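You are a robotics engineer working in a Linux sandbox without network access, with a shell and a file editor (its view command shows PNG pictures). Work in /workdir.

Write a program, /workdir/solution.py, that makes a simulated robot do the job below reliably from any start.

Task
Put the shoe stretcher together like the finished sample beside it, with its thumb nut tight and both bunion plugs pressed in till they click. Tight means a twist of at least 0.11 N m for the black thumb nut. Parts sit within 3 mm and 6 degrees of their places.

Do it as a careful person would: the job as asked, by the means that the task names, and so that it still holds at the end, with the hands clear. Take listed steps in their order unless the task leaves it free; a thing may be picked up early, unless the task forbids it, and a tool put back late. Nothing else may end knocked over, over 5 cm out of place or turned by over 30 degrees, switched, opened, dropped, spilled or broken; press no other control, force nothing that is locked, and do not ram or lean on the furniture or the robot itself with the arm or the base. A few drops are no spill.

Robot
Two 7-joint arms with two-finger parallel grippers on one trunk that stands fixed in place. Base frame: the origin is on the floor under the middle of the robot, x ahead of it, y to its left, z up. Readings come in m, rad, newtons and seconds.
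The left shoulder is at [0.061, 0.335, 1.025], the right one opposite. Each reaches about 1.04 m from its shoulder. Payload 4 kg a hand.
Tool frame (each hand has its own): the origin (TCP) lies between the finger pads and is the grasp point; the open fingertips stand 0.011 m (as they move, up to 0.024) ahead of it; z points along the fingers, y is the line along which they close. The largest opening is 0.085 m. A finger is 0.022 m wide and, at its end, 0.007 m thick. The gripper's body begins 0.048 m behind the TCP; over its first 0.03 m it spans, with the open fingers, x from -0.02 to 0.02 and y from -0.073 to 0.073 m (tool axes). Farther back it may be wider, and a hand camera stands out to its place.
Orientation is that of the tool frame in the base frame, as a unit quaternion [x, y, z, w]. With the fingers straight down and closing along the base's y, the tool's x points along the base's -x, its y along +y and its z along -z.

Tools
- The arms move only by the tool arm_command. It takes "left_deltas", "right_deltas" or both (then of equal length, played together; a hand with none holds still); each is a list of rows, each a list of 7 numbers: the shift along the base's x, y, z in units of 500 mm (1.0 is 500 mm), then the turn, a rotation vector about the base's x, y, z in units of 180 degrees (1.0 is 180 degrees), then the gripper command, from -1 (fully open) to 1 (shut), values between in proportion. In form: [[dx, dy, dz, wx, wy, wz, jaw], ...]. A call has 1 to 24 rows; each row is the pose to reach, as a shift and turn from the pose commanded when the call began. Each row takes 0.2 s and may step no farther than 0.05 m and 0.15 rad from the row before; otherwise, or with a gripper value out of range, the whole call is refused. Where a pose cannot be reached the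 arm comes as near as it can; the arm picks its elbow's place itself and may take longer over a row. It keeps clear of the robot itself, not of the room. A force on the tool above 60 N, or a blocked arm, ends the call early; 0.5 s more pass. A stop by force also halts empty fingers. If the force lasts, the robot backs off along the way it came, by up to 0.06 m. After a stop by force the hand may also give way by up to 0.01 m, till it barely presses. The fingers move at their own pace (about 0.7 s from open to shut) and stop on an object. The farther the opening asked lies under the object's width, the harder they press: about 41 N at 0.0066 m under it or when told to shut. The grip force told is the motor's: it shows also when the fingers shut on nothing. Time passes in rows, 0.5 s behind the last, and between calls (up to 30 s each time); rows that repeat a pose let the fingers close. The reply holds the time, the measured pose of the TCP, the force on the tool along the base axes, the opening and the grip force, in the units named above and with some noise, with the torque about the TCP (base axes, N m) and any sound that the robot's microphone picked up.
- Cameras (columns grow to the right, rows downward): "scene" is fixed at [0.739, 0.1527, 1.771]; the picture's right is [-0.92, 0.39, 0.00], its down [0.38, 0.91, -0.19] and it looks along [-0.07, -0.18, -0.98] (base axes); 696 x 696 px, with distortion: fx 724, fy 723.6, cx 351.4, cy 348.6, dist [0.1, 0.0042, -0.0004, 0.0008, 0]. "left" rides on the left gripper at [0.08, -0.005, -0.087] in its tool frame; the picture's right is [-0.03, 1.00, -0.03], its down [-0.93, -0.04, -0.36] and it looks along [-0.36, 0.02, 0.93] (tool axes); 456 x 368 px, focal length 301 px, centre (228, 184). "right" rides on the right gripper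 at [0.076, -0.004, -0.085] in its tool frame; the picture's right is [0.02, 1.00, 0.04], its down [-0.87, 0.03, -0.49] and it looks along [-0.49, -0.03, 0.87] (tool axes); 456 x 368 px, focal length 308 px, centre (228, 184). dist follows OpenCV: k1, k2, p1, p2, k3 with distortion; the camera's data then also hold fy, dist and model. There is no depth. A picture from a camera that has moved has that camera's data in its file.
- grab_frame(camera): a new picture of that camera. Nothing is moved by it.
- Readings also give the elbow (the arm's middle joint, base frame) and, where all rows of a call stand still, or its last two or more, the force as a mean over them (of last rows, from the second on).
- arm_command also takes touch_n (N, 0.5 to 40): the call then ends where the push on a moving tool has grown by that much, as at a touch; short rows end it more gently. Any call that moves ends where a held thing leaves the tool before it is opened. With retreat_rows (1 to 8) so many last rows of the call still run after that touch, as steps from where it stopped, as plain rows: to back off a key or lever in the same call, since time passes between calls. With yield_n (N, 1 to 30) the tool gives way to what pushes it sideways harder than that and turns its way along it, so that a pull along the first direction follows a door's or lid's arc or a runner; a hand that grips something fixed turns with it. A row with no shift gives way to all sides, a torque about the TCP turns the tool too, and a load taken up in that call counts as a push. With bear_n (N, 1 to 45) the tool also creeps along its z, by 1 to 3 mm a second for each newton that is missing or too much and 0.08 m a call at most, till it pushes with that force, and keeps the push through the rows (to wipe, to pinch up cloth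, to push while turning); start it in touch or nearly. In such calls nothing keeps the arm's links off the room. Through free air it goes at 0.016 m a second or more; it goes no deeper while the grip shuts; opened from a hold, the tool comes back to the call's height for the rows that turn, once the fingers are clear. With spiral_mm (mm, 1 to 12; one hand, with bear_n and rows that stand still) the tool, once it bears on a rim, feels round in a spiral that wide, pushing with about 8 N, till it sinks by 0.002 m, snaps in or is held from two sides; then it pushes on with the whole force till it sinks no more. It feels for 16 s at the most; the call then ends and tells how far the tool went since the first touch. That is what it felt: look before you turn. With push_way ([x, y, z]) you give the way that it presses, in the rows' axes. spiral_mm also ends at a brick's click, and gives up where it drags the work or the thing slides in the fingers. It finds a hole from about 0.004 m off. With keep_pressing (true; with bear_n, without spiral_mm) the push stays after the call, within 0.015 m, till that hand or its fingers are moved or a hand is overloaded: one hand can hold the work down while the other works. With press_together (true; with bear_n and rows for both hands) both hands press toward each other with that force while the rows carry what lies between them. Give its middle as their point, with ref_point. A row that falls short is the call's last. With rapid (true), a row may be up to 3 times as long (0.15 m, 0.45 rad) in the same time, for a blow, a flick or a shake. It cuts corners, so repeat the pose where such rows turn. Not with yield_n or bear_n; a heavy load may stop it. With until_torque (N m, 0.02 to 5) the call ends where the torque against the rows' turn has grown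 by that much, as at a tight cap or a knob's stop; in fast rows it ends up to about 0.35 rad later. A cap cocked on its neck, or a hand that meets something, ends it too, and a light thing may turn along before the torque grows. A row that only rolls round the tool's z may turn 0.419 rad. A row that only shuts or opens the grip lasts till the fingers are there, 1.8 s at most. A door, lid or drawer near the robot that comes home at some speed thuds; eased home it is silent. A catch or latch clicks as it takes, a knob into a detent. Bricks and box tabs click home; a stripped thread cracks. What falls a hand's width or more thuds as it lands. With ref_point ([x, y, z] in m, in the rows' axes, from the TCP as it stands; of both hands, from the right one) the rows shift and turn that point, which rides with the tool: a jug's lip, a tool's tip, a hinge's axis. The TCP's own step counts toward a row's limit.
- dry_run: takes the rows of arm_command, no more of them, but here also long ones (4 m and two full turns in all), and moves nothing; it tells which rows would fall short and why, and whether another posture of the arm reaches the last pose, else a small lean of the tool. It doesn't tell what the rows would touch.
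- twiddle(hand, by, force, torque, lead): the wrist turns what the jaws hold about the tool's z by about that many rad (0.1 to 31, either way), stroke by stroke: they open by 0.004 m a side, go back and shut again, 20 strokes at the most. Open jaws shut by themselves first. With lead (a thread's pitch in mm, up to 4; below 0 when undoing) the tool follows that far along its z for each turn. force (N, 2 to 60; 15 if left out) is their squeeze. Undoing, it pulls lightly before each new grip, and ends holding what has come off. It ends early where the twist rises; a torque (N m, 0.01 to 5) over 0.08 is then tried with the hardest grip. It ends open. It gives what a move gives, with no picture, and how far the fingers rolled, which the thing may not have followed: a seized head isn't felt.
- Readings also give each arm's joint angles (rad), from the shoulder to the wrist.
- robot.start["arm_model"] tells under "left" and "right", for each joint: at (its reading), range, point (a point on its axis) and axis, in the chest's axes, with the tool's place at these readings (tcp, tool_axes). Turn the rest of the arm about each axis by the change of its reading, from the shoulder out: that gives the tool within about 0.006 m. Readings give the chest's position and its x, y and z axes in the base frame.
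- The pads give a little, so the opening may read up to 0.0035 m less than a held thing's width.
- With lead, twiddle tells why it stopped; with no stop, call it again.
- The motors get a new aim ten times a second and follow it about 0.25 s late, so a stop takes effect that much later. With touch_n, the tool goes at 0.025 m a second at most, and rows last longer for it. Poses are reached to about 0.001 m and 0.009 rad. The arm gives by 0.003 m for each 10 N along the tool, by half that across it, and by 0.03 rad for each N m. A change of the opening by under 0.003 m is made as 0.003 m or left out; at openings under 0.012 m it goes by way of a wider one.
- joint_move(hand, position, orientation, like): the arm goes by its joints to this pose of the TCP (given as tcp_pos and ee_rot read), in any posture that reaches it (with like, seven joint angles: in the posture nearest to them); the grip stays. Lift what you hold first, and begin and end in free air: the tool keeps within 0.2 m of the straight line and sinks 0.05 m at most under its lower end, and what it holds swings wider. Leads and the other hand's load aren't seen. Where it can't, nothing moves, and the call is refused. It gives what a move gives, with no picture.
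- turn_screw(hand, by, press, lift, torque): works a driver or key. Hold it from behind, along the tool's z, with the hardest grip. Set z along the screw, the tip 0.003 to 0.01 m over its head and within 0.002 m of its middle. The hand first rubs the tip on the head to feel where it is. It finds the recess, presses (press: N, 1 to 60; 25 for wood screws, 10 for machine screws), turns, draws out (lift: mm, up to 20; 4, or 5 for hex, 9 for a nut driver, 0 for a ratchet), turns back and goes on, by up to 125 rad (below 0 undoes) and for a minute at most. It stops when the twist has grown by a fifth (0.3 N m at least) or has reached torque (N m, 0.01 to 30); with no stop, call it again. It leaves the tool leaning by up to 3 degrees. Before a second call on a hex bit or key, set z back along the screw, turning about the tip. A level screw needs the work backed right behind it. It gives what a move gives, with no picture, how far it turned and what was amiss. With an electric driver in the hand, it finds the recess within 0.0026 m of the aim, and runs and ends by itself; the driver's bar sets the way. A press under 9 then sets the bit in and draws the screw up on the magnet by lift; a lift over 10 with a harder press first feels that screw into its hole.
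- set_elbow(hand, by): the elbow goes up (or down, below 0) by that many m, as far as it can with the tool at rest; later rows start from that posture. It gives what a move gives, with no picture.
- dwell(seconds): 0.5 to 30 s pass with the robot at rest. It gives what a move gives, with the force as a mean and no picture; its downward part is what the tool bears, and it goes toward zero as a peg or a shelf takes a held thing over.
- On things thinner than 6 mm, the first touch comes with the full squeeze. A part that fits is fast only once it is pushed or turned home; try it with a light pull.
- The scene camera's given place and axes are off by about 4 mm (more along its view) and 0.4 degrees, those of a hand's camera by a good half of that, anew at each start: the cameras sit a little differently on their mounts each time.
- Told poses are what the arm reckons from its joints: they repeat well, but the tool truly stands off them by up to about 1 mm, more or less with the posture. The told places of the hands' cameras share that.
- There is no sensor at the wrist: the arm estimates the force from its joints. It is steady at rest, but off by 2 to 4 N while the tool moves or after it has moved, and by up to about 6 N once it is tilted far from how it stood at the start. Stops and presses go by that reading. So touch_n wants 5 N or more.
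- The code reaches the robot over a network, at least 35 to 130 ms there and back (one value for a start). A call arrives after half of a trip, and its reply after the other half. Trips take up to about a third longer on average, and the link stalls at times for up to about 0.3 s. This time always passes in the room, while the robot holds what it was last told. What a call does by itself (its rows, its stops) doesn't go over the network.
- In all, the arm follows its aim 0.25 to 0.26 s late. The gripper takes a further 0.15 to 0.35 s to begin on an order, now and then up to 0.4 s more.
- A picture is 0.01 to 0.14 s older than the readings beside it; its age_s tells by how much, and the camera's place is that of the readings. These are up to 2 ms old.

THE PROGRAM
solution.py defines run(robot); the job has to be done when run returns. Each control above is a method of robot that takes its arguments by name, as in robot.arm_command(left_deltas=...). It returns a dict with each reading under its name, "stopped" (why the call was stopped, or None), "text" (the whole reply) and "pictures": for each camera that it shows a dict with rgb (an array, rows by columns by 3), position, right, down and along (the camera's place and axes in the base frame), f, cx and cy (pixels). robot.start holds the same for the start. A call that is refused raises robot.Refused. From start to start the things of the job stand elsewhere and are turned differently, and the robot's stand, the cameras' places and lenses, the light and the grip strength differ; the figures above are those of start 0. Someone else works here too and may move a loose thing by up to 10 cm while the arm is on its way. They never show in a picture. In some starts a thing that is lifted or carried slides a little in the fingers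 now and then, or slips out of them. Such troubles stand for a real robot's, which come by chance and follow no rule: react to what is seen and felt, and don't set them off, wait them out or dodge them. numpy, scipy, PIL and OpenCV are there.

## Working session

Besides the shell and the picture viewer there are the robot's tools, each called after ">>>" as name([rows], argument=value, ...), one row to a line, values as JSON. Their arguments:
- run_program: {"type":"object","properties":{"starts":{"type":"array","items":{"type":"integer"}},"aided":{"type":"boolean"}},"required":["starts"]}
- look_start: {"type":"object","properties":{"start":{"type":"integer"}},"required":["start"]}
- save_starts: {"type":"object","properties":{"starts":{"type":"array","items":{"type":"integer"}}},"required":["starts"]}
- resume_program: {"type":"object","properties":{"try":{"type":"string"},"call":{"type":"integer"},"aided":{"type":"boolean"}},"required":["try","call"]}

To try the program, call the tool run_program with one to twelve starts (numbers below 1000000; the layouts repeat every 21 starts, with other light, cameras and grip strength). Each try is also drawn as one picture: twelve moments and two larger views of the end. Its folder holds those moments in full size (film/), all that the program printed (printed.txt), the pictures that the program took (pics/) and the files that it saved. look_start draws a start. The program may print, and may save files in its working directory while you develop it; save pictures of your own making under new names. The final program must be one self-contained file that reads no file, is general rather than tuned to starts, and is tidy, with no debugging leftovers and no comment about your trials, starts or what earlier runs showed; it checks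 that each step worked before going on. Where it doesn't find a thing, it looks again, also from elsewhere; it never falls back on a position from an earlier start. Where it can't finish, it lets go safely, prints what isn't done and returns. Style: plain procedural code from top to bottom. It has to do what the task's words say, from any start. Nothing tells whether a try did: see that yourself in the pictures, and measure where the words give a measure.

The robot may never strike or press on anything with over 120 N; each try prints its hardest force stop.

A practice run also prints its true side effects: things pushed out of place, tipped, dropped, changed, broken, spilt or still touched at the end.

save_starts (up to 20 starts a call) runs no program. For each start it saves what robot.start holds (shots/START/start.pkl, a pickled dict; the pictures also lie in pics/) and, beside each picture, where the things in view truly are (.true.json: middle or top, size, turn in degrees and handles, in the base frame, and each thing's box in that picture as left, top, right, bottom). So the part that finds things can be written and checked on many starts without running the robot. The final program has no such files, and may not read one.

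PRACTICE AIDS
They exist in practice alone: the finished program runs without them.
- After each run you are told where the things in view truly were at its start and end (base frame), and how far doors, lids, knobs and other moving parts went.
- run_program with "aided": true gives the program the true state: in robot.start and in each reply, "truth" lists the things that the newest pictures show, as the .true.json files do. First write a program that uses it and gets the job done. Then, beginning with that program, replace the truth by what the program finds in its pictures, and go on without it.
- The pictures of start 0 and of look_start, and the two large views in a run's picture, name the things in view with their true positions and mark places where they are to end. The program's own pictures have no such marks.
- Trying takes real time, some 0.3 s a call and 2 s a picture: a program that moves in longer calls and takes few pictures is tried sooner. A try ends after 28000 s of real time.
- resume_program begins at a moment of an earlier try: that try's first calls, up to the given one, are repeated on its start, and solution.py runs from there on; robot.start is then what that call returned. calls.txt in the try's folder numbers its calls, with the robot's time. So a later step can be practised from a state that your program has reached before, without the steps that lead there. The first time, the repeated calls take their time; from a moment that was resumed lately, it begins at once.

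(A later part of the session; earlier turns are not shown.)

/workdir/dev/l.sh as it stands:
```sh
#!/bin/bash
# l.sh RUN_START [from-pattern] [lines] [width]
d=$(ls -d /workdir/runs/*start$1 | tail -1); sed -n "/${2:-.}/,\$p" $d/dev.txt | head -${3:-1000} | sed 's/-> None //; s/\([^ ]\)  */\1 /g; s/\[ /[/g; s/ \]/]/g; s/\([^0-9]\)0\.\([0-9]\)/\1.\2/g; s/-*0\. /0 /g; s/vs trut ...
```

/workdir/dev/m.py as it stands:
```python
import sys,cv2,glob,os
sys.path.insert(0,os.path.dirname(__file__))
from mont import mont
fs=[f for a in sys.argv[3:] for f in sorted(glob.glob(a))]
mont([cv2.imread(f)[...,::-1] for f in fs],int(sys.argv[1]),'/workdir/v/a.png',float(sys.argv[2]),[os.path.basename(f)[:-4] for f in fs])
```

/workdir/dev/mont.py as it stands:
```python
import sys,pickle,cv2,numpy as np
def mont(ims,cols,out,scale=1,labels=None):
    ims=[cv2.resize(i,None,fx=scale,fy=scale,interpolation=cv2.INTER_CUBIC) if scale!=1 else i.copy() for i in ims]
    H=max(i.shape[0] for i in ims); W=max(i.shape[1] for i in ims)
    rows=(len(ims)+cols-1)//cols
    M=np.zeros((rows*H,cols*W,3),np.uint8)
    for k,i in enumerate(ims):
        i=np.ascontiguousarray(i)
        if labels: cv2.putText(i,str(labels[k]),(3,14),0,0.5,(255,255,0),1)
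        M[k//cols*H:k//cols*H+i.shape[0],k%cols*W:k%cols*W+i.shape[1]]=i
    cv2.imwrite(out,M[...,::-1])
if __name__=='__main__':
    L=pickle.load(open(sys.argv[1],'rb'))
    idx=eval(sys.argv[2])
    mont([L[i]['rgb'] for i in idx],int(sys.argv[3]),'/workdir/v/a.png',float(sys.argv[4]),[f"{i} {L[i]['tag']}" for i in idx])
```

```bash
cd /workdir; dev/l.sh 300014 . 60 230 | head -60
```

```text
size_up() #0 t=.0
 note_missing() +sample [808. 273.] +label [743. 334.] +spindle [711. 23.] +long [648. -176.] +short toe [752. -187.] +heel block [685. 433.] +holder [575. 34.] +bridge plate [553. 244.] +thumb nut [534. 170.] +first plug [549. 26
 inspect(spindle) #6 t=10.8
  measure(spindle) -> ([707.6 28.5 734.4] r[0 0 -69.], .6249, 1.011) share .62 moved [-6.5 -1.1 4.4] r[0 0 .2] o001
  measure(spindle) -> ([707.8 28.5 734.2] r[0 0 -69.], .639, 1.013) share .64 moved [4.4 -4.1 4.2] r[0 0 -.1] o002
  measure(spindle) -> ([707.5 28.5 734.5] r[0 0 -69.], .6398, 1.011) share .64 moved [-.1 .8 .3] r[0 0 .9] o003
 inspect -> .
 measure(spindle) -> ([707.6 28.5 734.5] r[0 0 -69.], .6372, 1.011) share .64 moved [0 0 -0.] r[0 0 0.] o004
 measure(spindle) -> ([707.6 28.5 734.4] r[0 0 -69.], .6444, 1) share .64 moved [0 0 -.1] r[0 0 -0.] o005
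 measure(spindle) -> ([707.6 28.5 734.4] r[0 0 -69.], .6456, 1) share .65 moved [0 0 -0.] r[0 0 -0.] o006
 note_missing() +sample [804. 278.] +label [739. 338.] +long [645. -169.] +short toe [749. -180.] +holder [572. 39.] +bridge plate [550 249.] +thumb nut [531. 174.] +first plug [530 -35.] +second plug [546. 31.]
 note_missing() +heel [679. 433.]
fit_part(long) #22 t=58.0
 inspect(long) #24 t=62.1
  measure(long) -> ([647.4 -165.9 736.7] r[0 0 32.3], .9673, 1) share .97 moved [-.1 0 .1] r[0 0 -.1] o007
  measure(long) -> ([647.4 -165.9 736.7] r[0 0 32.3], .9656, 1) share .97 moved [.1 -.1 2.5] r[-.4 -.2 .1] o008
 inspect -> .
 plan_stopover(long, [0 0 0.] r[0 0 0.], [647.4 -165.9 736.7] r[0 0 32.3]) -> (right, G<[-8.1 10.1 29.] r[180 0 0.] c.2 o55>, [648.1 -129.3 734.4] r[0 0 2.])
 take(right, long, G<[-8.1 10.1 29.] r[180 0 0.] c.2 o55>) #30 t=69.8
  lower 8N -> False left [-.2 -.5 .2] dF [-.5 -.2 0.] #39
 take share .89 moved [-.6 -.6 -.2] r[0 0 .3] o009
 lay_down(right, [648.1 -129.3 734.4] r[0 0 2.]) #43 t=92.5
  lower 6N -> True left [.4 .5 18.2] dF [.1 -1. -.1] #45
 lay_down -> RAISED
fit_part -> RAISED
long: something is in the way under the long toe
clear_hands() #45 t=95.5
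 plan_stopover(long, [0 0 0.] r[0 0 0.], [647.3 -167.1 736.5] r[0 0 32.6]) -> (right, G<[-8.6 10.1 29.3] r[-179.9 -.1 -.1] c.0 o0>, [654.6 -164.1 734.4] r[0 0 92.])
 lay_down(right, [654.6 -164.1 734.4] r[0 0 92.]) #45 t=95.5
  lower 6N -> True left [.1 .4 21.1] dF [1.2 -1.5 -4.7] #47
 lay_down -> RAISED
clearing the right hand: something is in the way under the long
 lower 6N -> True left [-.2 -.4 47.6] dF [-1.3 -.7 -.1] #48
fit_part(long) #52 t=109.7
 inspect(long) #53 t=109.7
  measure(long) -> ([653. -162.7 742.4] r[9.9 10.9 90.9], .2947, 1) share .29 moved [1.3 1.6 -10.4] r[13.4 .6 -.4] o010
  measure(long) -> ([655.1 -163.2 735.9] r[0 0 93.1], .8916, 1) share .90 moved [6. 3. 1.6] r[.4 -.1 .8] o011
  measure(long) -> ([655.1 -163.2 735.9] r[0 0 93.1], .8868, 1) share .90 moved [.1 2.7 .1] r[.4 -.2 .1] o012
 inspect -> .
 plan_stopover(long, [0 0 0.] r[0 0 0.], [655.1 -163.2 735.9] r[0 0 93.1]) -> (right, G<[-8.1 10.1 29.] r[180 0 0.] c.2 o55>, [646.7 -129. 734.4] r[0 0 2.1])
 take(right, long, G<[-8.1 10.1 29.] r[180 0 0.] c.2 o55>) #60 t=117.8
  lower 8N -> False left [-.3 -.3 .2] dF [-1. .5 3.1] #72
 take share .94 moved [-1.3 .4 .2] r[0 0 .5] o013
 lay_down(right, [646.7 -129. 734.4] r[0 0 2.1]) #76 t=142.7
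  lower 6N -> True left [0 0 9.7] dF [.5 1.8 1.9] #78
fit_part -> False
fit_part(long) #81 t=152.2
 inspect(long) #85 t=160.0
  measure(long) -> ([648.2 -128.5 735.9] r[0 0 2.1], .9283, 1) share .93 moved [-.1 .1 -0.] r[0 0 .1] o014
  measure(long) -> ([648.2 -128.5 735.9] r[0 0 2.1], .9284, 1) share .93 moved [-.1 .1 -0.] r[0 0 .1] o015
 inspect -> .
 take(left, long, G<[-12.4 10.1 29.5] r[173.2 0 48.9] c.8 o55>) #92 t=168.8
  lower 8N -> False left [-.3 .5 -.8] dF [-.3 1.4 1.7] #107
 take share .92 moved [-2.4 -.7 -.7] r[0 0 -.3] o016
 put_on(left, G<[-12.4 10.1 29.5] r[173.2 0 48.9] c.8 o55>, [56.3 14.6 2.8] r[0 0 0.]) #111 t=201.8
  check_hold(left) share .97 moved [.1 .1 -.3] r[-.2 .4 .3] o017
  check_hold(left) share .97 moved [-.1 -.1 0.] r[-.2 .3 0.] o018
  sight_spindle(long) share .90 moved [-2.2 .6 -.1] r[0 0 -.1] o019
   miss [.3 1.8 52.4]
  lower 10N -> False left [.5 .4 -.2] dF [.7 -1.2 1.8] #122
```

>>> run_program(starts=[300015,300016,300018,300019,300020,300021,300022,300023,300024,300025,300026,300031])

```text
start 300015: the program ran to its end; ended at 1246 s after 651 calls; force stops 0; side effects: none; picture: runs/031_start300015/film.png
truly, at the start (base frame, m): stretcher spindle middle [0.731, -0.046, 0.761], turned -97.0 degrees; long toe block middle [0.752, -0.35, 0.748], turned 42.0 degrees; short toe block middle [0.624, -0.3, 0.748], turned -69.0 degrees; brass bridge plate middle [0.62, 0.111, 0.732], turned 12.0 degrees; heel block middle [0.688, 0.219, 0.753], turned -180.0 degrees; black thumb nut middle [0.635, -0.073, 0.734], turned -48.0 degrees; white bunion plug middle [0.532, -0.074, 0.724], turned 78.0 degrees; white bunion plug middle [0.546, -0.183, 0.735], turned 41.0 degrees; stretcher work board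 middle [0.721, -0.043, 0.727], turned -93.0 degrees; finished sample stretcher middle [0.856, 0.148, 0.762], turned -93.0 degrees
truly, at the end (base frame, m): stretcher spindle middle [0.733, -0.047, 0.761], turned -96.0 degrees; long toe block middle [0.745, -0.165, 0.752], turned -96.0 degrees; short toe block middle [0.695, -0.155, 0.752], turned -96.0 degrees; brass bridge plate middle [0.725, -0.111, 0.777], turned -96.0 degrees; heel block middle [0.739, 0.016, 0.753], turned -96.0 degrees; black thumb nut middle [0.726, -0.11, 0.788], turned -2.0 degrees; white bunion plug middle [0.697, -0.166, 0.763], turned -107.0 degrees; white bunion plug middle [0.742, -0.172, 0.764], turned -150.0 degrees
truly, parts that move: white left trainer tongue turns from 0 (shut) to 150 (open) degrees: 110.9 at the start, 110.9 to 110.9 on the way, 110.9 at the end
long toe block: the long toe block has slid in the fingers
long toe block: the long toe block has slid in the fingers
bridge plate: the bridge plate has slid in the fingers
The shoe stretcher is put together.
END calls 651 clock 1246.3 real 1568

start 300016: the program ran to its end; ended at 1203 s after 609 calls; force stops 0; side effects: none; picture: runs/031_start300016/film.png
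truly, at the start (base frame, m): stretcher spindle middle [0.699, 0.021, 0.754], turned -85.0 degrees; long toe block middle [0.654, -0.255, 0.742], turned -165.0 degrees; short toe block middle [0.777, -0.234, 0.742], turned -63.0 degrees; brass bridge plate middle [0.563, 0.169, 0.727], turned 177.0 degrees; heel block middle [0.525, 0.111, 0.747], turned 122.0 degrees; black thumb nut middle [0.542, -0.032, 0.729], turned 46.0 degrees; white bunion plug middle [0.609, -0.02, 0.73], turned 35.0 degrees; white bunion plug middle [0.508, -0.071, 0.719], turned 17.0 degrees; stretcher work board middle [0.687, 0.022, 0.722], turned -86.0 degrees; finished sample stretcher middle [0.795, 0.221, 0.756], turned -86.0 degrees
truly, at the end (base frame, m): stretcher spindle middle [0.678, -0.089, 0.754], turned -91.0 degrees; long toe block middle [0.701, -0.201, 0.746], turned -90.0 degrees; short toe block middle [0.652, -0.196, 0.746], turned -91.0 degrees; brass bridge plate middle [0.677, -0.151, 0.77], turned 89.0 degrees; heel block middle [0.678, -0.027, 0.747], turned -91.0 degrees; black thumb nut middle [0.677, -0.151, 0.781], turned -172.0 degrees; white bunion plug middle [0.698, -0.208, 0.757], turned -48.0 degrees; white bunion plug middle [0.654, -0.208, 0.757], turned 147.0 degrees
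truly, parts that move: white left trainer tongue turns from 0 (shut) to 150 (open) degrees: 130.7 at the start, 130.7 to 130.7 on the way, 130.7 at the end
The shoe stretcher is put together.
END calls 609 clock 1203.0 real 1565

start 300018: the program ran to its end; ended at 1180 s after 602 calls; force stops 0; side effects: none; picture: runs/031_start300018/film.png
truly, at the start (base frame, m): stretcher spindle middle [0.668, -0.046, 0.76], turned -93.0 degrees; long toe block middle [0.581, -0.292, 0.748], turned -104.0 degrees; short toe block middle [0.696, -0.297, 0.748], turned 85.0 degrees; brass bridge plate middle [0.537, 0.145, 0.732], turned -30.0 degrees; heel block middle [0.629, 0.269, 0.752], turned -27.0 degrees; black thumb nut middle [0.593, 0.015, 0.734], turned -89.0 degrees; white bunion plug middle [0.473, -0.056, 0.724], turned 55.0 degrees; white bunion plug middle [0.488, -0.17, 0.735], turned -169.0 degrees; stretcher work board middle [0.66, -0.003, 0.727], turned -94.0 degrees; finished sample stretcher middle [0.793, 0.181, 0.761], turned -94.0 degrees
truly, at the end (base frame, m): stretcher spindle middle [0.669, -0.047, 0.76], turned -93.0 degrees; long toe block middle [0.687, -0.16, 0.751], turned -93.0 degrees; short toe block middle [0.639, -0.153, 0.751], turned -93.0 degrees; brass bridge plate middle [0.666, -0.109, 0.776], turned -93.0 degrees; heel block middle [0.672, 0.015, 0.752], turned -93.0 degrees; black thumb nut middle [0.665, -0.109, 0.787], turned 83.0 degrees; white bunion plug middle [0.641, -0.165, 0.762], turned -105.0 degrees; white bunion plug middle [0.685, -0.167, 0.762], turned -127.0 degrees
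truly, parts that move: white left trainer tongue turns from 0 (shut) to 150 (open) degrees: 136.9 at the start, 136.9 to 136.9 on the way, 136.9 at the end
long toe block: the long toe block has slipped out of the right hand
second plug: the second plug has slipped out of the right hand
The shoe stretcher is put together.
END calls 600 clock 1179.5 real 1496

start 300019: the program ran to its end; ended at 1168 s after 544 calls; force stops 0; side effects: none; picture: runs/031_start300019/film.png
truly, at the start (base frame, m): stretcher spindle middle [0.684, 0.067, 0.764], turned -98.0 degrees; long toe block middle [0.652, -0.172, 0.752], turned 91.0 degrees; short toe block middle [0.751, -0.179, 0.752], turned 45.0 degrees; brass bridge plate middle [0.57, 0.198, 0.737], turned 179.0 degrees; heel block middle [0.587, 0.4, 0.757], turned 94.0 degrees; black thumb nut middle [0.529, 0.113, 0.739], turned -75.0 degrees; white bunion plug middle [0.6, 0.044, 0.74], turned -79.0 degrees; white bunion plug middle [0.552, -0.02, 0.74], turned 139.0 degrees; stretcher work board middle [0.693, 0.083, 0.732], turned -86.0 degrees; finished sample stretcher middle [0.799, 0.279, 0.765], turned -86.0 degrees
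truly, at the end (base frame, m): stretcher spindle middle [0.685, 0.065, 0.764], turned -98.0 degrees; long toe block middle [0.692, -0.048, 0.756], turned -99.0 degrees; short toe block middle [0.646, -0.037, 0.756], turned -98.0 degrees; brass bridge plate middle [0.677, 0.005, 0.78], turned -99.0 degrees; heel block middle [0.694, 0.125, 0.757], turned -99.0 degrees; black thumb nut middle [0.676, 0.004, 0.791], turned 150.0 degrees; white bunion plug middle [0.689, -0.054, 0.767], turned -155.0 degrees; white bunion plug middle [0.646, -0.048, 0.767], turned -27.0 degrees
truly, parts that move: white left trainer tongue turns from 0 (shut) to 150 (open) degrees: 108.6 at the start, 108.6 to 108.6 on the way, 108.6 at the end
The shoe stretcher is put together.
END calls 544 clock 1167.8 real 1509

start 300020: the program ran to its end; ended at 1201 s after 566 calls; force stops 0; side effects: none; picture: runs/031_start300020/film.png
truly, at the start (base frame, m): stretcher spindle middle [0.678, 0.003, 0.756], turned -92.0 degrees; long toe block middle [0.76, -0.278, 0.744], turned -53.0 degrees; short toe block middle [0.648, -0.242, 0.744], turned 134.0 degrees; brass bridge plate middle [0.552, 0.156, 0.728], turned 168.0 degrees; heel block middle [0.594, 0.046, 0.749], turned -16.0 degrees; black thumb nut middle [0.518, -0.001, 0.73], turned 4.0 degrees; white bunion plug middle [0.547, -0.076, 0.731], turned 90.0 degrees; white bunion plug middle [0.552, -0.113, 0.731], turned -96.0 degrees; stretcher work board middle [0.684, 0.021, 0.723], turned -86.0 degrees; finished sample stretcher middle [0.79, 0.223, 0.757], turned -86.0 degrees
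truly, at the end (base frame, m): stretcher spindle middle [0.678, 0.003, 0.756], turned -92.0 degrees; long toe block middle [0.698, -0.111, 0.748], turned -92.0 degrees; short toe block middle [0.649, -0.104, 0.748], turned -92.0 degrees; brass bridge plate middle [0.676, -0.059, 0.772], turned 88.0 degrees; heel block middle [0.68, 0.065, 0.749], turned -91.0 degrees; black thumb nut middle [0.675, -0.059, 0.783], turned 135.0 degrees; white bunion plug middle [0.651, -0.116, 0.758], turned -104.0 degrees; white bunion plug middle [0.695, -0.118, 0.758], turned 154.0 degrees; green brush pot middle [0.732, 0.51, 0.756], turned 64.0 degrees
truly, parts that move: white left trainer tongue turns from 0 (shut) to 150 (open) degrees: 108.6 at the start, 108.6 to 108.6 on the way, 108.6 at the end
long toe block: the long toe block has been moved
The shoe stretcher is put together.
END calls 566 clock 1200.8 real 1561

start 300021: the program ran to its end; ended at 1090 s after 550 calls; force stops 0; side effects: none; picture: runs/031_start300021/film.png
truly, at the start (base frame, m): stretcher spindle middle [0.672, 0.044, 0.772], turned -96.0 degrees; long toe block middle [0.684, -0.265, 0.761], turned 148.0 degrees; short toe block middle [0.569, -0.243, 0.761], turned 45.0 degrees; brass bridge plate middle [0.586, 0.136, 0.745], turned -36.0 degrees; heel block middle [0.672, 0.295, 0.765], turned 164.0 degrees; black thumb nut middle [0.516, 0.027, 0.748], turned 94.0 degrees; white bunion plug middle [0.522, -0.132, 0.749], turned 72.0 degrees; white bunion plug middle [0.635, -0.162, 0.749], turned -73.0 degrees; stretcher work board middle [0.67, 0.014, 0.74], turned -94.0 degrees; finished sample stretcher middle [0.801, 0.195, 0.774], turned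 -94.0 degrees
truly, at the end (base frame, m): stretcher spindle middle [0.675, 0.044, 0.772], turned -96.0 degrees; long toe block middle [0.688, -0.068, 0.765], turned -96.0 degrees; short toe block middle [0.641, -0.06, 0.765], turned -96.0 degrees; brass bridge plate middle [0.669, -0.017, 0.788], turned -95.0 degrees; heel block middle [0.68, 0.104, 0.765], turned -96.0 degrees; black thumb nut middle [0.669, -0.017, 0.799], turned -115.0 degrees; white bunion plug middle [0.642, -0.071, 0.776], turned -137.0 degrees; white bunion plug middle [0.685, -0.075, 0.775], turned 95.0 degrees
truly, parts that move: white left trainer tongue turns from 0 (shut) to 150 (open) degrees: 130.6 at the start, 130.6 to 130.6 on the way, 130.6 at the end
long toe block: the long toe block has slipped out of the right hand
first plug: the first plug is not where it seemed to be
The shoe stretcher is put together.
END calls 549 clock 1089.5 real 1488

start 300022: the program ran to its end; ended at 1512 s after 820 calls; force stops 0; side effects: none; picture: runs/031_start300022/film.png
truly, at the start (base frame, m): stretcher spindle middle [0.689, 0.086, 0.762], turned -75.0 degrees; long toe block middle [0.651, -0.169, 0.751], turned -13.0 degrees; short toe block middle [0.772, -0.161, 0.751], turned 71.0 degrees; brass bridge plate middle [0.558, 0.209, 0.735], turned -155.0 degrees; heel block middle [0.619, 0.294, 0.755], turned 11.0 degrees; black thumb nut middle [0.515, 0.165, 0.738], turned -144.0 degrees; white bunion plug middle [0.499, 0.064, 0.727], turned 30.0 degrees; white bunion plug middle [0.611, -0.033, 0.739], turned -145.0 degrees; stretcher work board middle [0.673, 0.113, 0.73], turned -84.0 degrees
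truly, at the end (base frame, m): stretcher spindle middle [0.683, -0.099, 0.762], turned -112.0 degrees; long toe block middle [0.663, -0.209, 0.754], turned -112.0 degrees; short toe block middle [0.622, -0.187, 0.754], turned -113.0 degrees; brass bridge plate middle [0.661, -0.155, 0.778], turned 68.0 degrees; heel block middle [0.705, -0.044, 0.755], turned -112.0 degrees; black thumb nut middle [0.66, -0.155, 0.789], turned -127.0 degrees; white bunion plug middle [0.619, -0.198, 0.765], turned -117.0 degrees; white bunion plug middle [0.659, -0.214, 0.765], turned 161.0 degrees
truly, parts that move: white left trainer tongue turns from 0 (shut) to 150 (open) degrees: 143.5 at the start, 143.5 to 143.5 on the way, 143.5 at the end
bridge plate: the bridge plate does not go on
bridge plate: the bridge plate has slipped out of the left hand
second plug: the second plug has slipped out of the left hand
The shoe stretcher is put together.
END calls 818 clock 1511.5 real 1856

start 300023: the program ran to its end; ended at 1229 s after 578 calls; force stops 0; side effects: none; picture: runs/031_start300023/film.png
truly, at the start (base frame, m): stretcher spindle middle [0.685, -0.043, 0.756], turned -106.0 degrees; long toe block middle [0.593, -0.273, 0.744], turned 124.0 degrees; short toe block middle [0.732, -0.291, 0.744], turned -88.0 degrees; brass bridge plate middle [0.56, 0.11, 0.728], turned -24.0 degrees; heel block middle [0.64, 0.237, 0.749], turned -20.0 degrees; black thumb nut middle [0.492, 0.112, 0.719], turned -175.0 degrees; white bunion plug middle [0.576, -0.031, 0.732], turned 66.0 degrees; white bunion plug middle [0.511, -0.175, 0.732], turned -157.0 degrees; stretcher work board middle [0.672, -0.022, 0.723], turned -94.0 degrees
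truly, at the end (base frame, m): stretcher spindle middle [0.661, -0.082, 0.756], turned -95.0 degrees; long toe block middle [0.676, -0.197, 0.748], turned -95.0 degrees; short toe block middle [0.628, -0.188, 0.748], turned -95.0 degrees; brass bridge plate middle [0.656, -0.144, 0.773], turned -95.0 degrees; heel block middle [0.667, -0.02, 0.749], turned -95.0 degrees; black thumb nut middle [0.656, -0.144, 0.784], turned 145.0 degrees; white bunion plug middle [0.629, -0.2, 0.76], turned 138.0 degrees; white bunion plug middle [0.673, -0.203, 0.759], turned -147.0 degrees
truly, parts that move: white left trainer tongue turns from 0 (shut) to 150 (open) degrees: 101.8 at the start, 101.8 to 101.8 on the way, 101.8 at the end
The shoe stretcher is put together.
END calls 578 clock 1228.5 real 1549

start 300024: the program ran to its end; ended at 1172 s after 573 calls; force stops 0; side effects: none; picture: runs/031_start300024/film.png
truly, at the start (base frame, m): stretcher spindle middle [0.684, -0.015, 0.765], turned -99.0 degrees; long toe block middle [0.618, -0.277, 0.753], turned 62.0 degrees; short toe block middle [0.746, -0.253, 0.753], turned -24.0 degrees; brass bridge plate middle [0.548, 0.14, 0.737], turned -179.0 degrees; heel block middle [0.59, 0.282, 0.758], turned -131.0 degrees; black thumb nut middle [0.508, 0.007, 0.739], turned -124.0 degrees; white bunion plug middle [0.615, -0.111, 0.74], turned -131.0 degrees; white bunion plug middle [0.521, -0.191, 0.74], turned 56.0 degrees; finished sample stretcher middle [0.785, 0.217, 0.766], turned -86.0 degrees; stretcher work board middle [0.675, 0.012, 0.732], turned -86.0 degrees
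truly, at the end (base frame, m): stretcher spindle middle [0.684, -0.019, 0.765], turned -98.0 degrees; long toe block middle [0.693, -0.136, 0.757], turned -98.0 degrees; short toe block middle [0.644, -0.125, 0.757], turned -98.0 degrees; brass bridge plate middle [0.675, -0.082, 0.782], turned 82.0 degrees; heel block middle [0.693, 0.044, 0.758], turned -98.0 degrees; black thumb nut middle [0.676, -0.082, 0.793], turned 97.0 degrees; white bunion plug middle [0.645, -0.137, 0.768], turned -70.0 degrees; white bunion plug middle [0.69, -0.142, 0.768], turned -48.0 degrees
truly, parts that move: white left trainer tongue turns from 0 (shut) to 150 (open) degrees: 139.3 at the start, 139.3 to 139.3 on the way, 139.3 at the end
thumb nut: the thumb nut has slipped out of the right hand
The shoe stretcher is put together.
END calls 572 clock 1171.7 real 1522

start 300025: the program ran to its end; ended at 1062 s after 512 calls; force stops 0; side effects: none; picture: runs/031_start300025/film.png
truly, at the start (base frame, m): stretcher spindle middle [0.666, -0.103, 0.769], turned -89.0 degrees; long toe block middle [0.674, -0.363, 0.757], turned 160.0 degrees; short toe block middle [0.551, -0.366, 0.757], turned 101.0 degrees; brass bridge plate middle [0.558, 0.038, 0.742], turned -174.0 degrees; heel block middle [0.607, 0.156, 0.762], turned -177.0 degrees; black thumb nut middle [0.526, -0.076, 0.744], turned 1.0 degrees; white bunion plug middle [0.468, -0.111, 0.734], turned 122.0 degrees; white bunion plug middle [0.458, -0.211, 0.734], turned 71.0 degrees; stretcher work board middle [0.661, -0.092, 0.737], turned -96.0 degrees; finished sample stretcher middle [0.798, 0.084, 0.77], turned -96.0 degrees
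truly, at the end (base frame, m): stretcher spindle middle [0.664, -0.105, 0.769], turned -90.0 degrees; long toe block middle [0.688, -0.215, 0.761], turned -90.0 degrees; short toe block middle [0.64, -0.21, 0.761], turned -90.0 degrees; brass bridge plate middle [0.664, -0.165, 0.785], turned 90.0 degrees; heel block middle [0.664, -0.044, 0.762], turned -90.0 degrees; black thumb nut middle [0.665, -0.166, 0.796], turned -52.0 degrees; white bunion plug middle [0.686, -0.222, 0.772], turned -102.0 degrees; white bunion plug middle [0.643, -0.222, 0.771], turned -101.0 degrees
truly, parts that move: white left trainer tongue turns from 0 (shut) to 150 (open) degrees: 114.5 at the start, 114.5 to 114.5 on the way, 114.5 at the end
The shoe stretcher is put together.
END calls 512 clock 1062.1 real 1369

start 300026: the program ran to its end; ended at 1140 s after 550 calls; force stops 0; side effects: none; picture: runs/031_start300026/film.png
truly, at the start (base frame, m): stretcher spindle middle [0.756, -0.183, 0.76], turned -99.0 degrees; long toe block middle [0.765, -0.422, 0.748], turned 58.0 degrees; short toe block middle [0.657, -0.415, 0.748], turned 27.0 degrees; brass bridge plate middle [0.667, 0.022, 0.732], turned 172.0 degrees; heel block middle [0.748, 0.122, 0.753], turned -33.0 degrees; black thumb nut middle [0.579, -0.097, 0.723], turned 124.0 degrees; white bunion plug middle [0.598, -0.135, 0.736], turned -87.0 degrees; white bunion plug middle [0.562, -0.255, 0.724], turned -133.0 degrees
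truly, at the end (base frame, m): stretcher spindle middle [0.756, -0.184, 0.76], turned -99.0 degrees; long toe block middle [0.762, -0.299, 0.752], turned -99.0 degrees; short toe block middle [0.715, -0.286, 0.752], turned -99.0 degrees; brass bridge plate middle [0.746, -0.245, 0.776], turned 80.0 degrees; heel block middle [0.766, -0.122, 0.753], turned -99.0 degrees; black thumb nut middle [0.746, -0.245, 0.787], turned 143.0 degrees; white bunion plug middle [0.759, -0.305, 0.763], turned -170.0 degrees; white bunion plug middle [0.715, -0.298, 0.762], turned -115.0 degrees
truly, parts that move: white left trainer tongue turns from 0 (shut) to 150 (open) degrees: 117.1 at the start, 117.1 to 117.1 on the way, 117.1 at the end
long toe block: the long toe block has slid in the fingers
The shoe stretcher is put together.
END calls 550 clock 1139.5 real 1478

start 300031: the program ran to its end; ended at 1426 s after 704 calls; force stops 0; side effects: none; picture: runs/031_start300031/film.png
truly, at the start (base frame, m): stretcher spindle middle [0.678, -0.086, 0.757], turned -87.0 degrees; long toe block middle [0.768, -0.145, 0.745], turned -86.0 degrees; short toe block middle [0.886, -0.145, 0.745], turned 52.0 degrees; brass bridge plate middle [0.66, 0.272, 0.729], turned -26.0 degrees; heel block middle [0.685, 0.35, 0.75], turned 117.0 degrees; black thumb nut middle [0.614, 0.236, 0.72], turned 45.0 degrees; white bunion plug middle [0.627, 0.115, 0.724], turned 175.0 degrees; white bunion plug middle [0.728, 0.075, 0.733], turned -44.0 degrees
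truly, at the end (base frame, m): stretcher spindle middle [0.69, -0.084, 0.757], turned -80.0 degrees; long toe block middle [0.735, -0.191, 0.749], turned -80.0 degrees; short toe block middle [0.685, -0.196, 0.749], turned -80.0 degrees; brass bridge plate middle [0.702, -0.145, 0.774], turned -79.0 degrees; heel block middle [0.679, -0.023, 0.75], turned -80.0 degrees; black thumb nut middle [0.701, -0.145, 0.785], turned 8.0 degrees; white bunion plug middle [0.69, -0.206, 0.76], turned -173.0 degrees; white bunion plug middle [0.734, -0.198, 0.76], turned 153.0 degrees
truly, parts that move: white left trainer tongue turns from 0 (shut) to 150 (open) degrees: 133.1 at the start, 133.1 to 133.1 on the way, 133.1 at the end
short toe block: the short toe block has slipped out of the right hand
The shoe stretcher is put together.
END calls 703 clock 1426.4 real 1664
```

```bash
cd /workdir; dev/s.sh 300010 300022 | cut -c1-330 | grep -v plug; dev/l.sh 300010 'fit_part(bridge' 40 200
```

```text
== 300010

(long) #31 take:r lay_down
(long) #62 take:r put_on m[0.3 -0.2 0.9] OFF [-0.6 0. 0.6] r[0.2 -0.2 0.1] s0.94 
(short) #112 slide_spindle take:r
(short) #142 take:r lay_down
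(short) #182 take:r put_on m[-0.1 -0.3 8.7] OFF [0.6 -0.3 0.1] r[-0.1 -0.5 -0. ] s0.89 
(heel) #238 take:l put_on m[1.6 0.6 -2. ] OFF [-0.3 0.8 -1.6] r[0. -0.4 -0.7] s0.92 
(bridge) #288 take:l put_on m[-0.8 0.5 -0. ] OFF [0.3 -0. -0.3] r[-0.8 -0.4 1.7] s0.83 
(thumb nut) #341 take:r put_on m[-0.2 -0.3 11.7] m[0.3 -0.5 7.8] OFF [0.1 -0.2 5.4] r[-0.7 -2.2 -1.2] s0.76 
tighten_nut() #409 OFF [0.1 -0.4 5.5] r[-2.8 -1. -1.4] s0.69  <<The thumb nut stands a twist of 0.30 N m.>> try_twist=True OFF [-0.1 -0.3 -0.1] r[-2.4 -1.3 -2.2] s0.72 
== 300022

(long) #16 take:l put_on m[-0.3 0.2 1.5] OFF [-0.1 -0.2 0.9] r[-0. -0.3 -0.3] s0.96 
(short) #72 take:r lay_down
(short) #102 take:l put_on m[0.7 -0. 9.8] OFF [0.3 0.1 0.1] r[0.2 -0.2 -0.5] s0.90 
(heel) #157 take:l put_on m[-0.6 0.3 -1.6] OFF [1. 0.4 -0.2] r[0. -0.1 -0.2] s0.93 
(bridge) #212 take:l put_on m[-0.4 0.6 21.3] m[-0.2 -0.8 20.8] m[-0.1 0.8 21.1] m[-0.6 -0. 21. ] m[0. 1.9 21.3] m[-0.5 -1. 19.9] <<bridge plate: the bridge plate does not go on>> lay_down
(bridge) #302 take:l <<bridge plate: the bridge plate has slipped out of the left hand>>
(bridge) #327 take:l put_on m[-0.7 -1.3 19.5] m[0.4 0.6 20.8] m[0.6 -0.2 20.6] m[-0.3 0.3 20.6] m[0.1 0.7 20.7] m[-0.5 -0.5 1.2] OFF [0.8 0.3 -0.5] r[-0.1 -0.7 0.3] s0.90 
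(thumb nut) #414 slide_spindle take:l
(thumb nut) #440 take:r put_on m[-0.2 1.7 8. ] OFF [-0.1 -0.1 5.4] r[1.8 -1.2 0.6] s0.59 
tighten_nut() #501 OFF [-0.1 -0.2 5.2] r[0.1 -2.2 0.5] s0.55  <<The thumb nut stands a twist of 0.26 N m.>> try_twist=True OFF [-0.3 0.2 1.7] r[0. -2.2 -0.5] s0.59 
fit_part(bridge plate) #288 t=516.8
 forget_moved() -sample
 note_missing() +sample [914. 309.]
 inspect(bridge plate) #292 t=531.2
  measure(bridge plate) -> ([660.3 271.3 725.5] r[0 0 -25.9], .8376, 1) share .87 moved [0 -.4 -.4] r[-.9 -1.8 -.1] o056
  measure(bridge plate) -> ([660.3 271.3 725.5] r[0 0 -25.9], .8322, 1) share .88 moved [.2 -.1 0.] r[-.9 -1.9 6.2] o057
 inspect -> .
 take(left, bridge plate, G<[0 -9.6 24.1] r[-100.3 100.3 42.4] c.8 o43>) #299 t=541.5
  lower 8N -> False left [-.3 -.3 -.7] dF [-.4 -1.1 .7] #311
 take share .74 moved [-.2 .7 -.7] r[0 0 .1] o058
 put_on(left, G<[0 -9.6 24.1] r[-100.3 100.3 42.4] c.8 o43>, [0 0 43.3] r[0 0 0.]) #315 t=566.4
  check_hold(left) share .84 moved [-.1 .2 0.] r[1.5 0 0.] o059
  check_hold(left) share .82 moved [.1 -.3 -.6] r[.3 0 0.] o060
  sight_spindle(bridge plate) share .66 moved [2.8 1.7 .7] r[0 0 .7] o061
   miss [-.8 1.1 9.2]
  lower 10N -> False left [.2 0 -.4] dF [-.9 .5 .8] #324
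  check_hold(left) share .77 moved [.1 -.2 -.5] r[.5 0 0.] o062
  sight_spindle(bridge plate) share .63 moved [-.2 -.1 -0.] r[0 0 .1] o063
   miss [.2 .4 24.8]
  lower 7N -> False left [.5 .1 3.1] dF [-1.2 .2 5.3] #330
  check_hold(left) share .71 moved [0 -.6 -.7] r[-.4 0 -0.] o064
  sight_spindle(bridge plate) share .48 moved [.8 -.2 0.] r[0 0 -0.] o065
   miss [-.8 .5 -0.]
 off_seat(bridge plate) #333 t=592.4
  sight_spindle(bridge plate) share .65 moved [.2 -1.6 -.1] r[0 0 -1.2] o066
 off_seat -> [.3 0 -.3] r[-.8 -.4 1.7] share .83 moved [.3 0 -.3] r[-.8 -.4 1.7] o067
fit_part -> True
fit_part(thumb nut) #341 t=611.3
 forget_moved() -sample
 note_missing() +sample [914. 309.]
 inspect(thumb nut) #343 t=621.1
  measure(thumb nut) -> ([614.9 234.7 713.6] r[0 0 -85.], .6825, 1) share .69 moved [.4 .1 -.8] r[-2.2 1.1 -1.5] o068
  measure(thumb nut) -> ([614.9 234.8 713.6] r[0 0 -86.2], .6967, 1) share .70 moved [0 .1 .1] r[0 0 -.1] o069
  measure(thumb nut) -> ([614.9 234.7 713.4] r[-1.4 -2.9 -88.], .7569, 1) share .76 moved [.1 0 2.3] r[.9 -2.7 -1.9] o070
  measure(thumb nut) -> ([614.9 234.6 713.6] r[-1.3 -3.3 -89.3], .7563, 1) share .76 moved [.2 2.4 .1] r[.3 -.2 -1.2] o071
 inspect -> .
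 take(right, thumb nut, G<[9.6 0 24.6] r[0 -134.2 -0.] c1.3 o43>) #351 t=634.6
  lower 8N -> False left [.7 .4 .3] dF [-.3 1.1 1.2] #367
 take share .69 moved [.4 -1.1 .1] r[0 0 0.] o072
 put_on(right, G<[9.6 0 24.6] r[0 -134.2 -0.] c1.3 o43>, [0 0 51.9] r[0 0 -15.]) #371 t=674.0
```

```bash
cd /workdir; dev/l.sh 300010 'put_on(right, G<.9.6' 48 170 | grep -v check_hold; dev/l.sh 300022 'fit_part(bridge' 110 120 | grep -E 'miss|lower|put_on|sight' | head -44
```

```text
  lower 8N -> False left [-.4 .1 -0.] dF [.5 -.3 -.7] #232
 put_on(left, G<[0 0 26.6] r[-118. 118. 17.8] c.3 o42>, [0 0 41.7] r[0 0 -0.]) #236 t=414.7
  sight_spindle(bridge plate) share .63 moved [-1.6 3.3 -.8] r[0 0 .2] o051
   miss [-1.1 -1.5 9.5]
  lower 10N -> False left [-.1 1. .5] dF [-1.7 -2.7 -.2] #246
  sight_spindle(bridge plate) share .65 moved [.3 -.1 0.] r[0 0 0.] o053
   miss [-1.2 .3 25.5]
  lower 7N -> True left [.6 .5 24.3] dF [.3 -.2 3.3] #252
  sight_spindle(bridge plate) share .61 moved [-.1 .1 0.] r[0 0 .1] o055
   miss [-.4 .6 21.3]
  sight_spindle(bridge plate) share .65 moved [0 0 0.] r[0 0 -0.] o057
   miss [-.5 -.3 25.3]
  lower 7N -> True left [-.3 .1 23.8] dF [.4 1.3 1.] #260
  sight_spindle(bridge plate) share .58 moved [-.2 .5 0.] r[0 0 .1] o059
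   miss [-.2 -.8 20.8]
  sight_spindle(bridge plate) share .64 moved [.2 -.3 0.] r[0 0 -.1] o061
   miss [-.8 -.7 24.9]
  lower 7N -> True left [.4 .5 24.1] dF [-.4 1. 2.3] #268
  sight_spindle(bridge plate) share .62 moved [.3 -.2 0.] r[0 0 0.] o063
   miss [-.1 .8 21.1]
  sight_spindle(bridge plate) share .62 moved [-.3 .2 0.] r[0 0 0.] o065
   miss [1. .3 25.]
  lower 7N -> True left [0 .3 24.] dF [-.1 .3 2.1] #276
  sight_spindle(bridge plate) share .59 moved [-.2 .1 0.] r[0 0 -0.] o067
   miss [-.6 0 21.]
  sight_spindle(bridge plate) share .58 moved [.1 .3 0.] r[0 0 0.] o069
   miss [-.8 -1.1 24.9]
  lower 7N -> True left [.7 -.1 24.3] dF [-.3 1.5 .1] #284
  sight_spindle(bridge plate) share .64 moved [.3 -.3 0.] r[0 0 -0.] o071
   miss [0 1.9 21.3]
  sight_spindle(bridge plate) share .65 moved [-.3 -.2 0.] r[0 0 -.1] o073
   miss [-.1 3. 25.2]
  lower 7N -> True left [-.5 .5 22.8] dF [-.1 .8 1.9] #292
  sight_spindle(bridge plate) share .62 moved [.1 0 0.] r[0 0 -0.] o075
   miss [-.5 -1. 19.9]
 put_on -> RAISED
  lower 6N -> True left [.5 -.2 3.8] dF [-2.2 2.2 1.4] #297
 note_missing() +sample [776. 263.]
  lower 8N -> False left [-.3 .2 -.4] dF [.8 -.8 .3] #322
 note_missing() +bridge plate [559. 206.]
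  lower 8N -> False left [.2 .2 -.8] dF [-1.1 -.1 1.6] #348
 put_on(left, G<[0 0 26.6] r[-118. 118. 17.8] c.3 o42>, [0 0 41.7] r[0 0 -0.]) #352 t=564.2
  sight_spindle(bridge plate) share .66 moved [-.3 -.1 .2] r[0 0 -.1] o084
   miss [.5 -.6 8.6]
```

```bash
cd /workdir; dev/l.sh 300010 'take(right, thumb' 48 170 | grep -v check_hold; d=runs/030_start300010; ls $d | grep off_seat | sed -n 4,7p; f=($(ls $d/*off_seat* | sed -n 4,7p)); python dev/m.py 1 0.55 ${f[@]}; cp v/a.png v/b.png; d=runs/031_start300022; python dev/m.py 2 0.9 $d/o054* $d/o055* $d/o074* $d/o075*
```

```text
 take(right, thumb nut, G<[9.6 0 24.6] r[0 -134.2 -0.] c1.3 o43>) #351 t=634.6
  lower 8N -> False left [.7 .4 .3] dF [-.3 1.1 1.2] #367
 take share .69 moved [.4 -1.1 .1] r[0 0 0.] o072
 put_on(right, G<[9.6 0 24.6] r[0 -134.2 -0.] c1.3 o43>, [0 0 51.9] r[0 0 -15.]) #371 t=674.0
  sight_spindle(thumb nut) share .61 moved [1.9 -2.1 -2.1] r[0 0 -.1] o075
   miss [.9 -.7 12.3]
  lower 10N -> False left [0 .3 -.3] dF [-.3 -.9 3.2] #384
  sight_spindle(thumb nut) share .55 moved [.4 -.2 0.] r[0 0 -0.] o077
   miss [-.7 .2 16.4]
  lower 7N -> True left [-.5 .4 14.8] dF [1. -1.2 .5] #390
  sight_spindle(thumb nut) share .57 moved [0 0 -0.] r[0 0 0.] o079
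   miss [-.2 -.3 11.7]
  sight_spindle(thumb nut) share .56 moved [-.1 .1 -0.] r[0 0 -0.] o081
   miss [-.4 -.3 17.]
  lower 7N -> True left [.1 -.2 10.7] dF [.4 .4 .5] #398
  sight_spindle(thumb nut) share .58 moved [0 .4 -0.] r[0 0 .4] o083
   miss [.3 -.5 7.8]
 off_seat(thumb nut) #401 t=711.1
  sight_spindle(thumb nut) share .64 moved [-2.3 2.8 2.] r[0 0 -.2] o084
 off_seat -> [.1 -.2 5.4] r[-.7 -2.2 -1.2] share .76 moved [.1 -.3 1.2] r[-.7 -2.2 -1.2] o085
fit_part -> True
tighten_nut() #409 t=724.9
 off_seat(thumb nut) #411 t=733.8
  sight_spindle(thumb nut) share .64 moved [.1 -.2 0.] r[0 0 .2] o086
 off_seat -> [.1 -.4 5.5] r[-2.8 -1. -1.4] share .69 moved [.2 -.4 -2.8] r[-2.8 -1. -1.4] o087
 sight_spindle(thumb nut) share .70 moved [.9 -.2 -2.7] r[0 0 .1] o088
 lower 8N -> False left [.1 -.2 .7] dF [-1. .6 1.1] #428
 sight_spindle(thumb nut) share .60 moved [-.5 .1 1.9] r[0 0 -.3] o089
 lower 8N -> False left [-.1 -.7 .2] dF [-.4 -1.7 2.] #441
   #442 twiddle right [703.4 -142.5 807.5] r[76.4 -162.7 .9] F[.4 1.3 -.9] M[-.09 -.05 .11] q[.401 1.1 .34 .82 -.307 1.264 -2.41] ['fingers rolled: 15.533', 'strokes: 6']
   #443 twiddle right [702.9 -142.5 806.4] r[47. -172.9 -.5] F[-.2 .2 -1.2] M[-.07 -.17 -.09] q[.431 1.122 .464 .799 -.438 1.307 -2.7] ['fingers rolled: 12.915', 'strokes
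   #444 twiddle right [702.2 -142.2 807.1] r[-177.3 -30.6 2.2] F[-.5 1.3 .1] M[-.24 -.2 -.16] q[.258 1.114 -.07 .768 .059 1.285 .037] ['fingers rolled: 9.442', 'strokes: 
   stroke -.17 [-.4 3.4 7.2]
The thumb nut stands a twist of .30 N m.
 try_twist(right) -> True
 off_seat(thumb nut) #452 t=993.2
  sight_spindle(thumb nut) share .57 moved [1.4 -4.6 .5] r[0 0 -.3] o090
 off_seat -> [-.1 -.3 -.1] r[-2.4 -1.3 -2.2] share .72 moved [-.1 -.3 -.1] r[-2.4 -1.3 -2.2] o091
tighten_nut -> True
fit_part(first plug) #462 t=1018.5
 inspect(first plug) #465 t=1032.3
  measure(first plug) -> ([735.6 75.9 733.1] r[73.9 67. -72.3], .821, 1) share .82 moved [.6 6.2 2.6] r[9.6 .8 .5] o092
o067_off_seat.jpg
o085_off_seat.jpg
o087_off_seat.jpg
o091_off_seat.jpg
```

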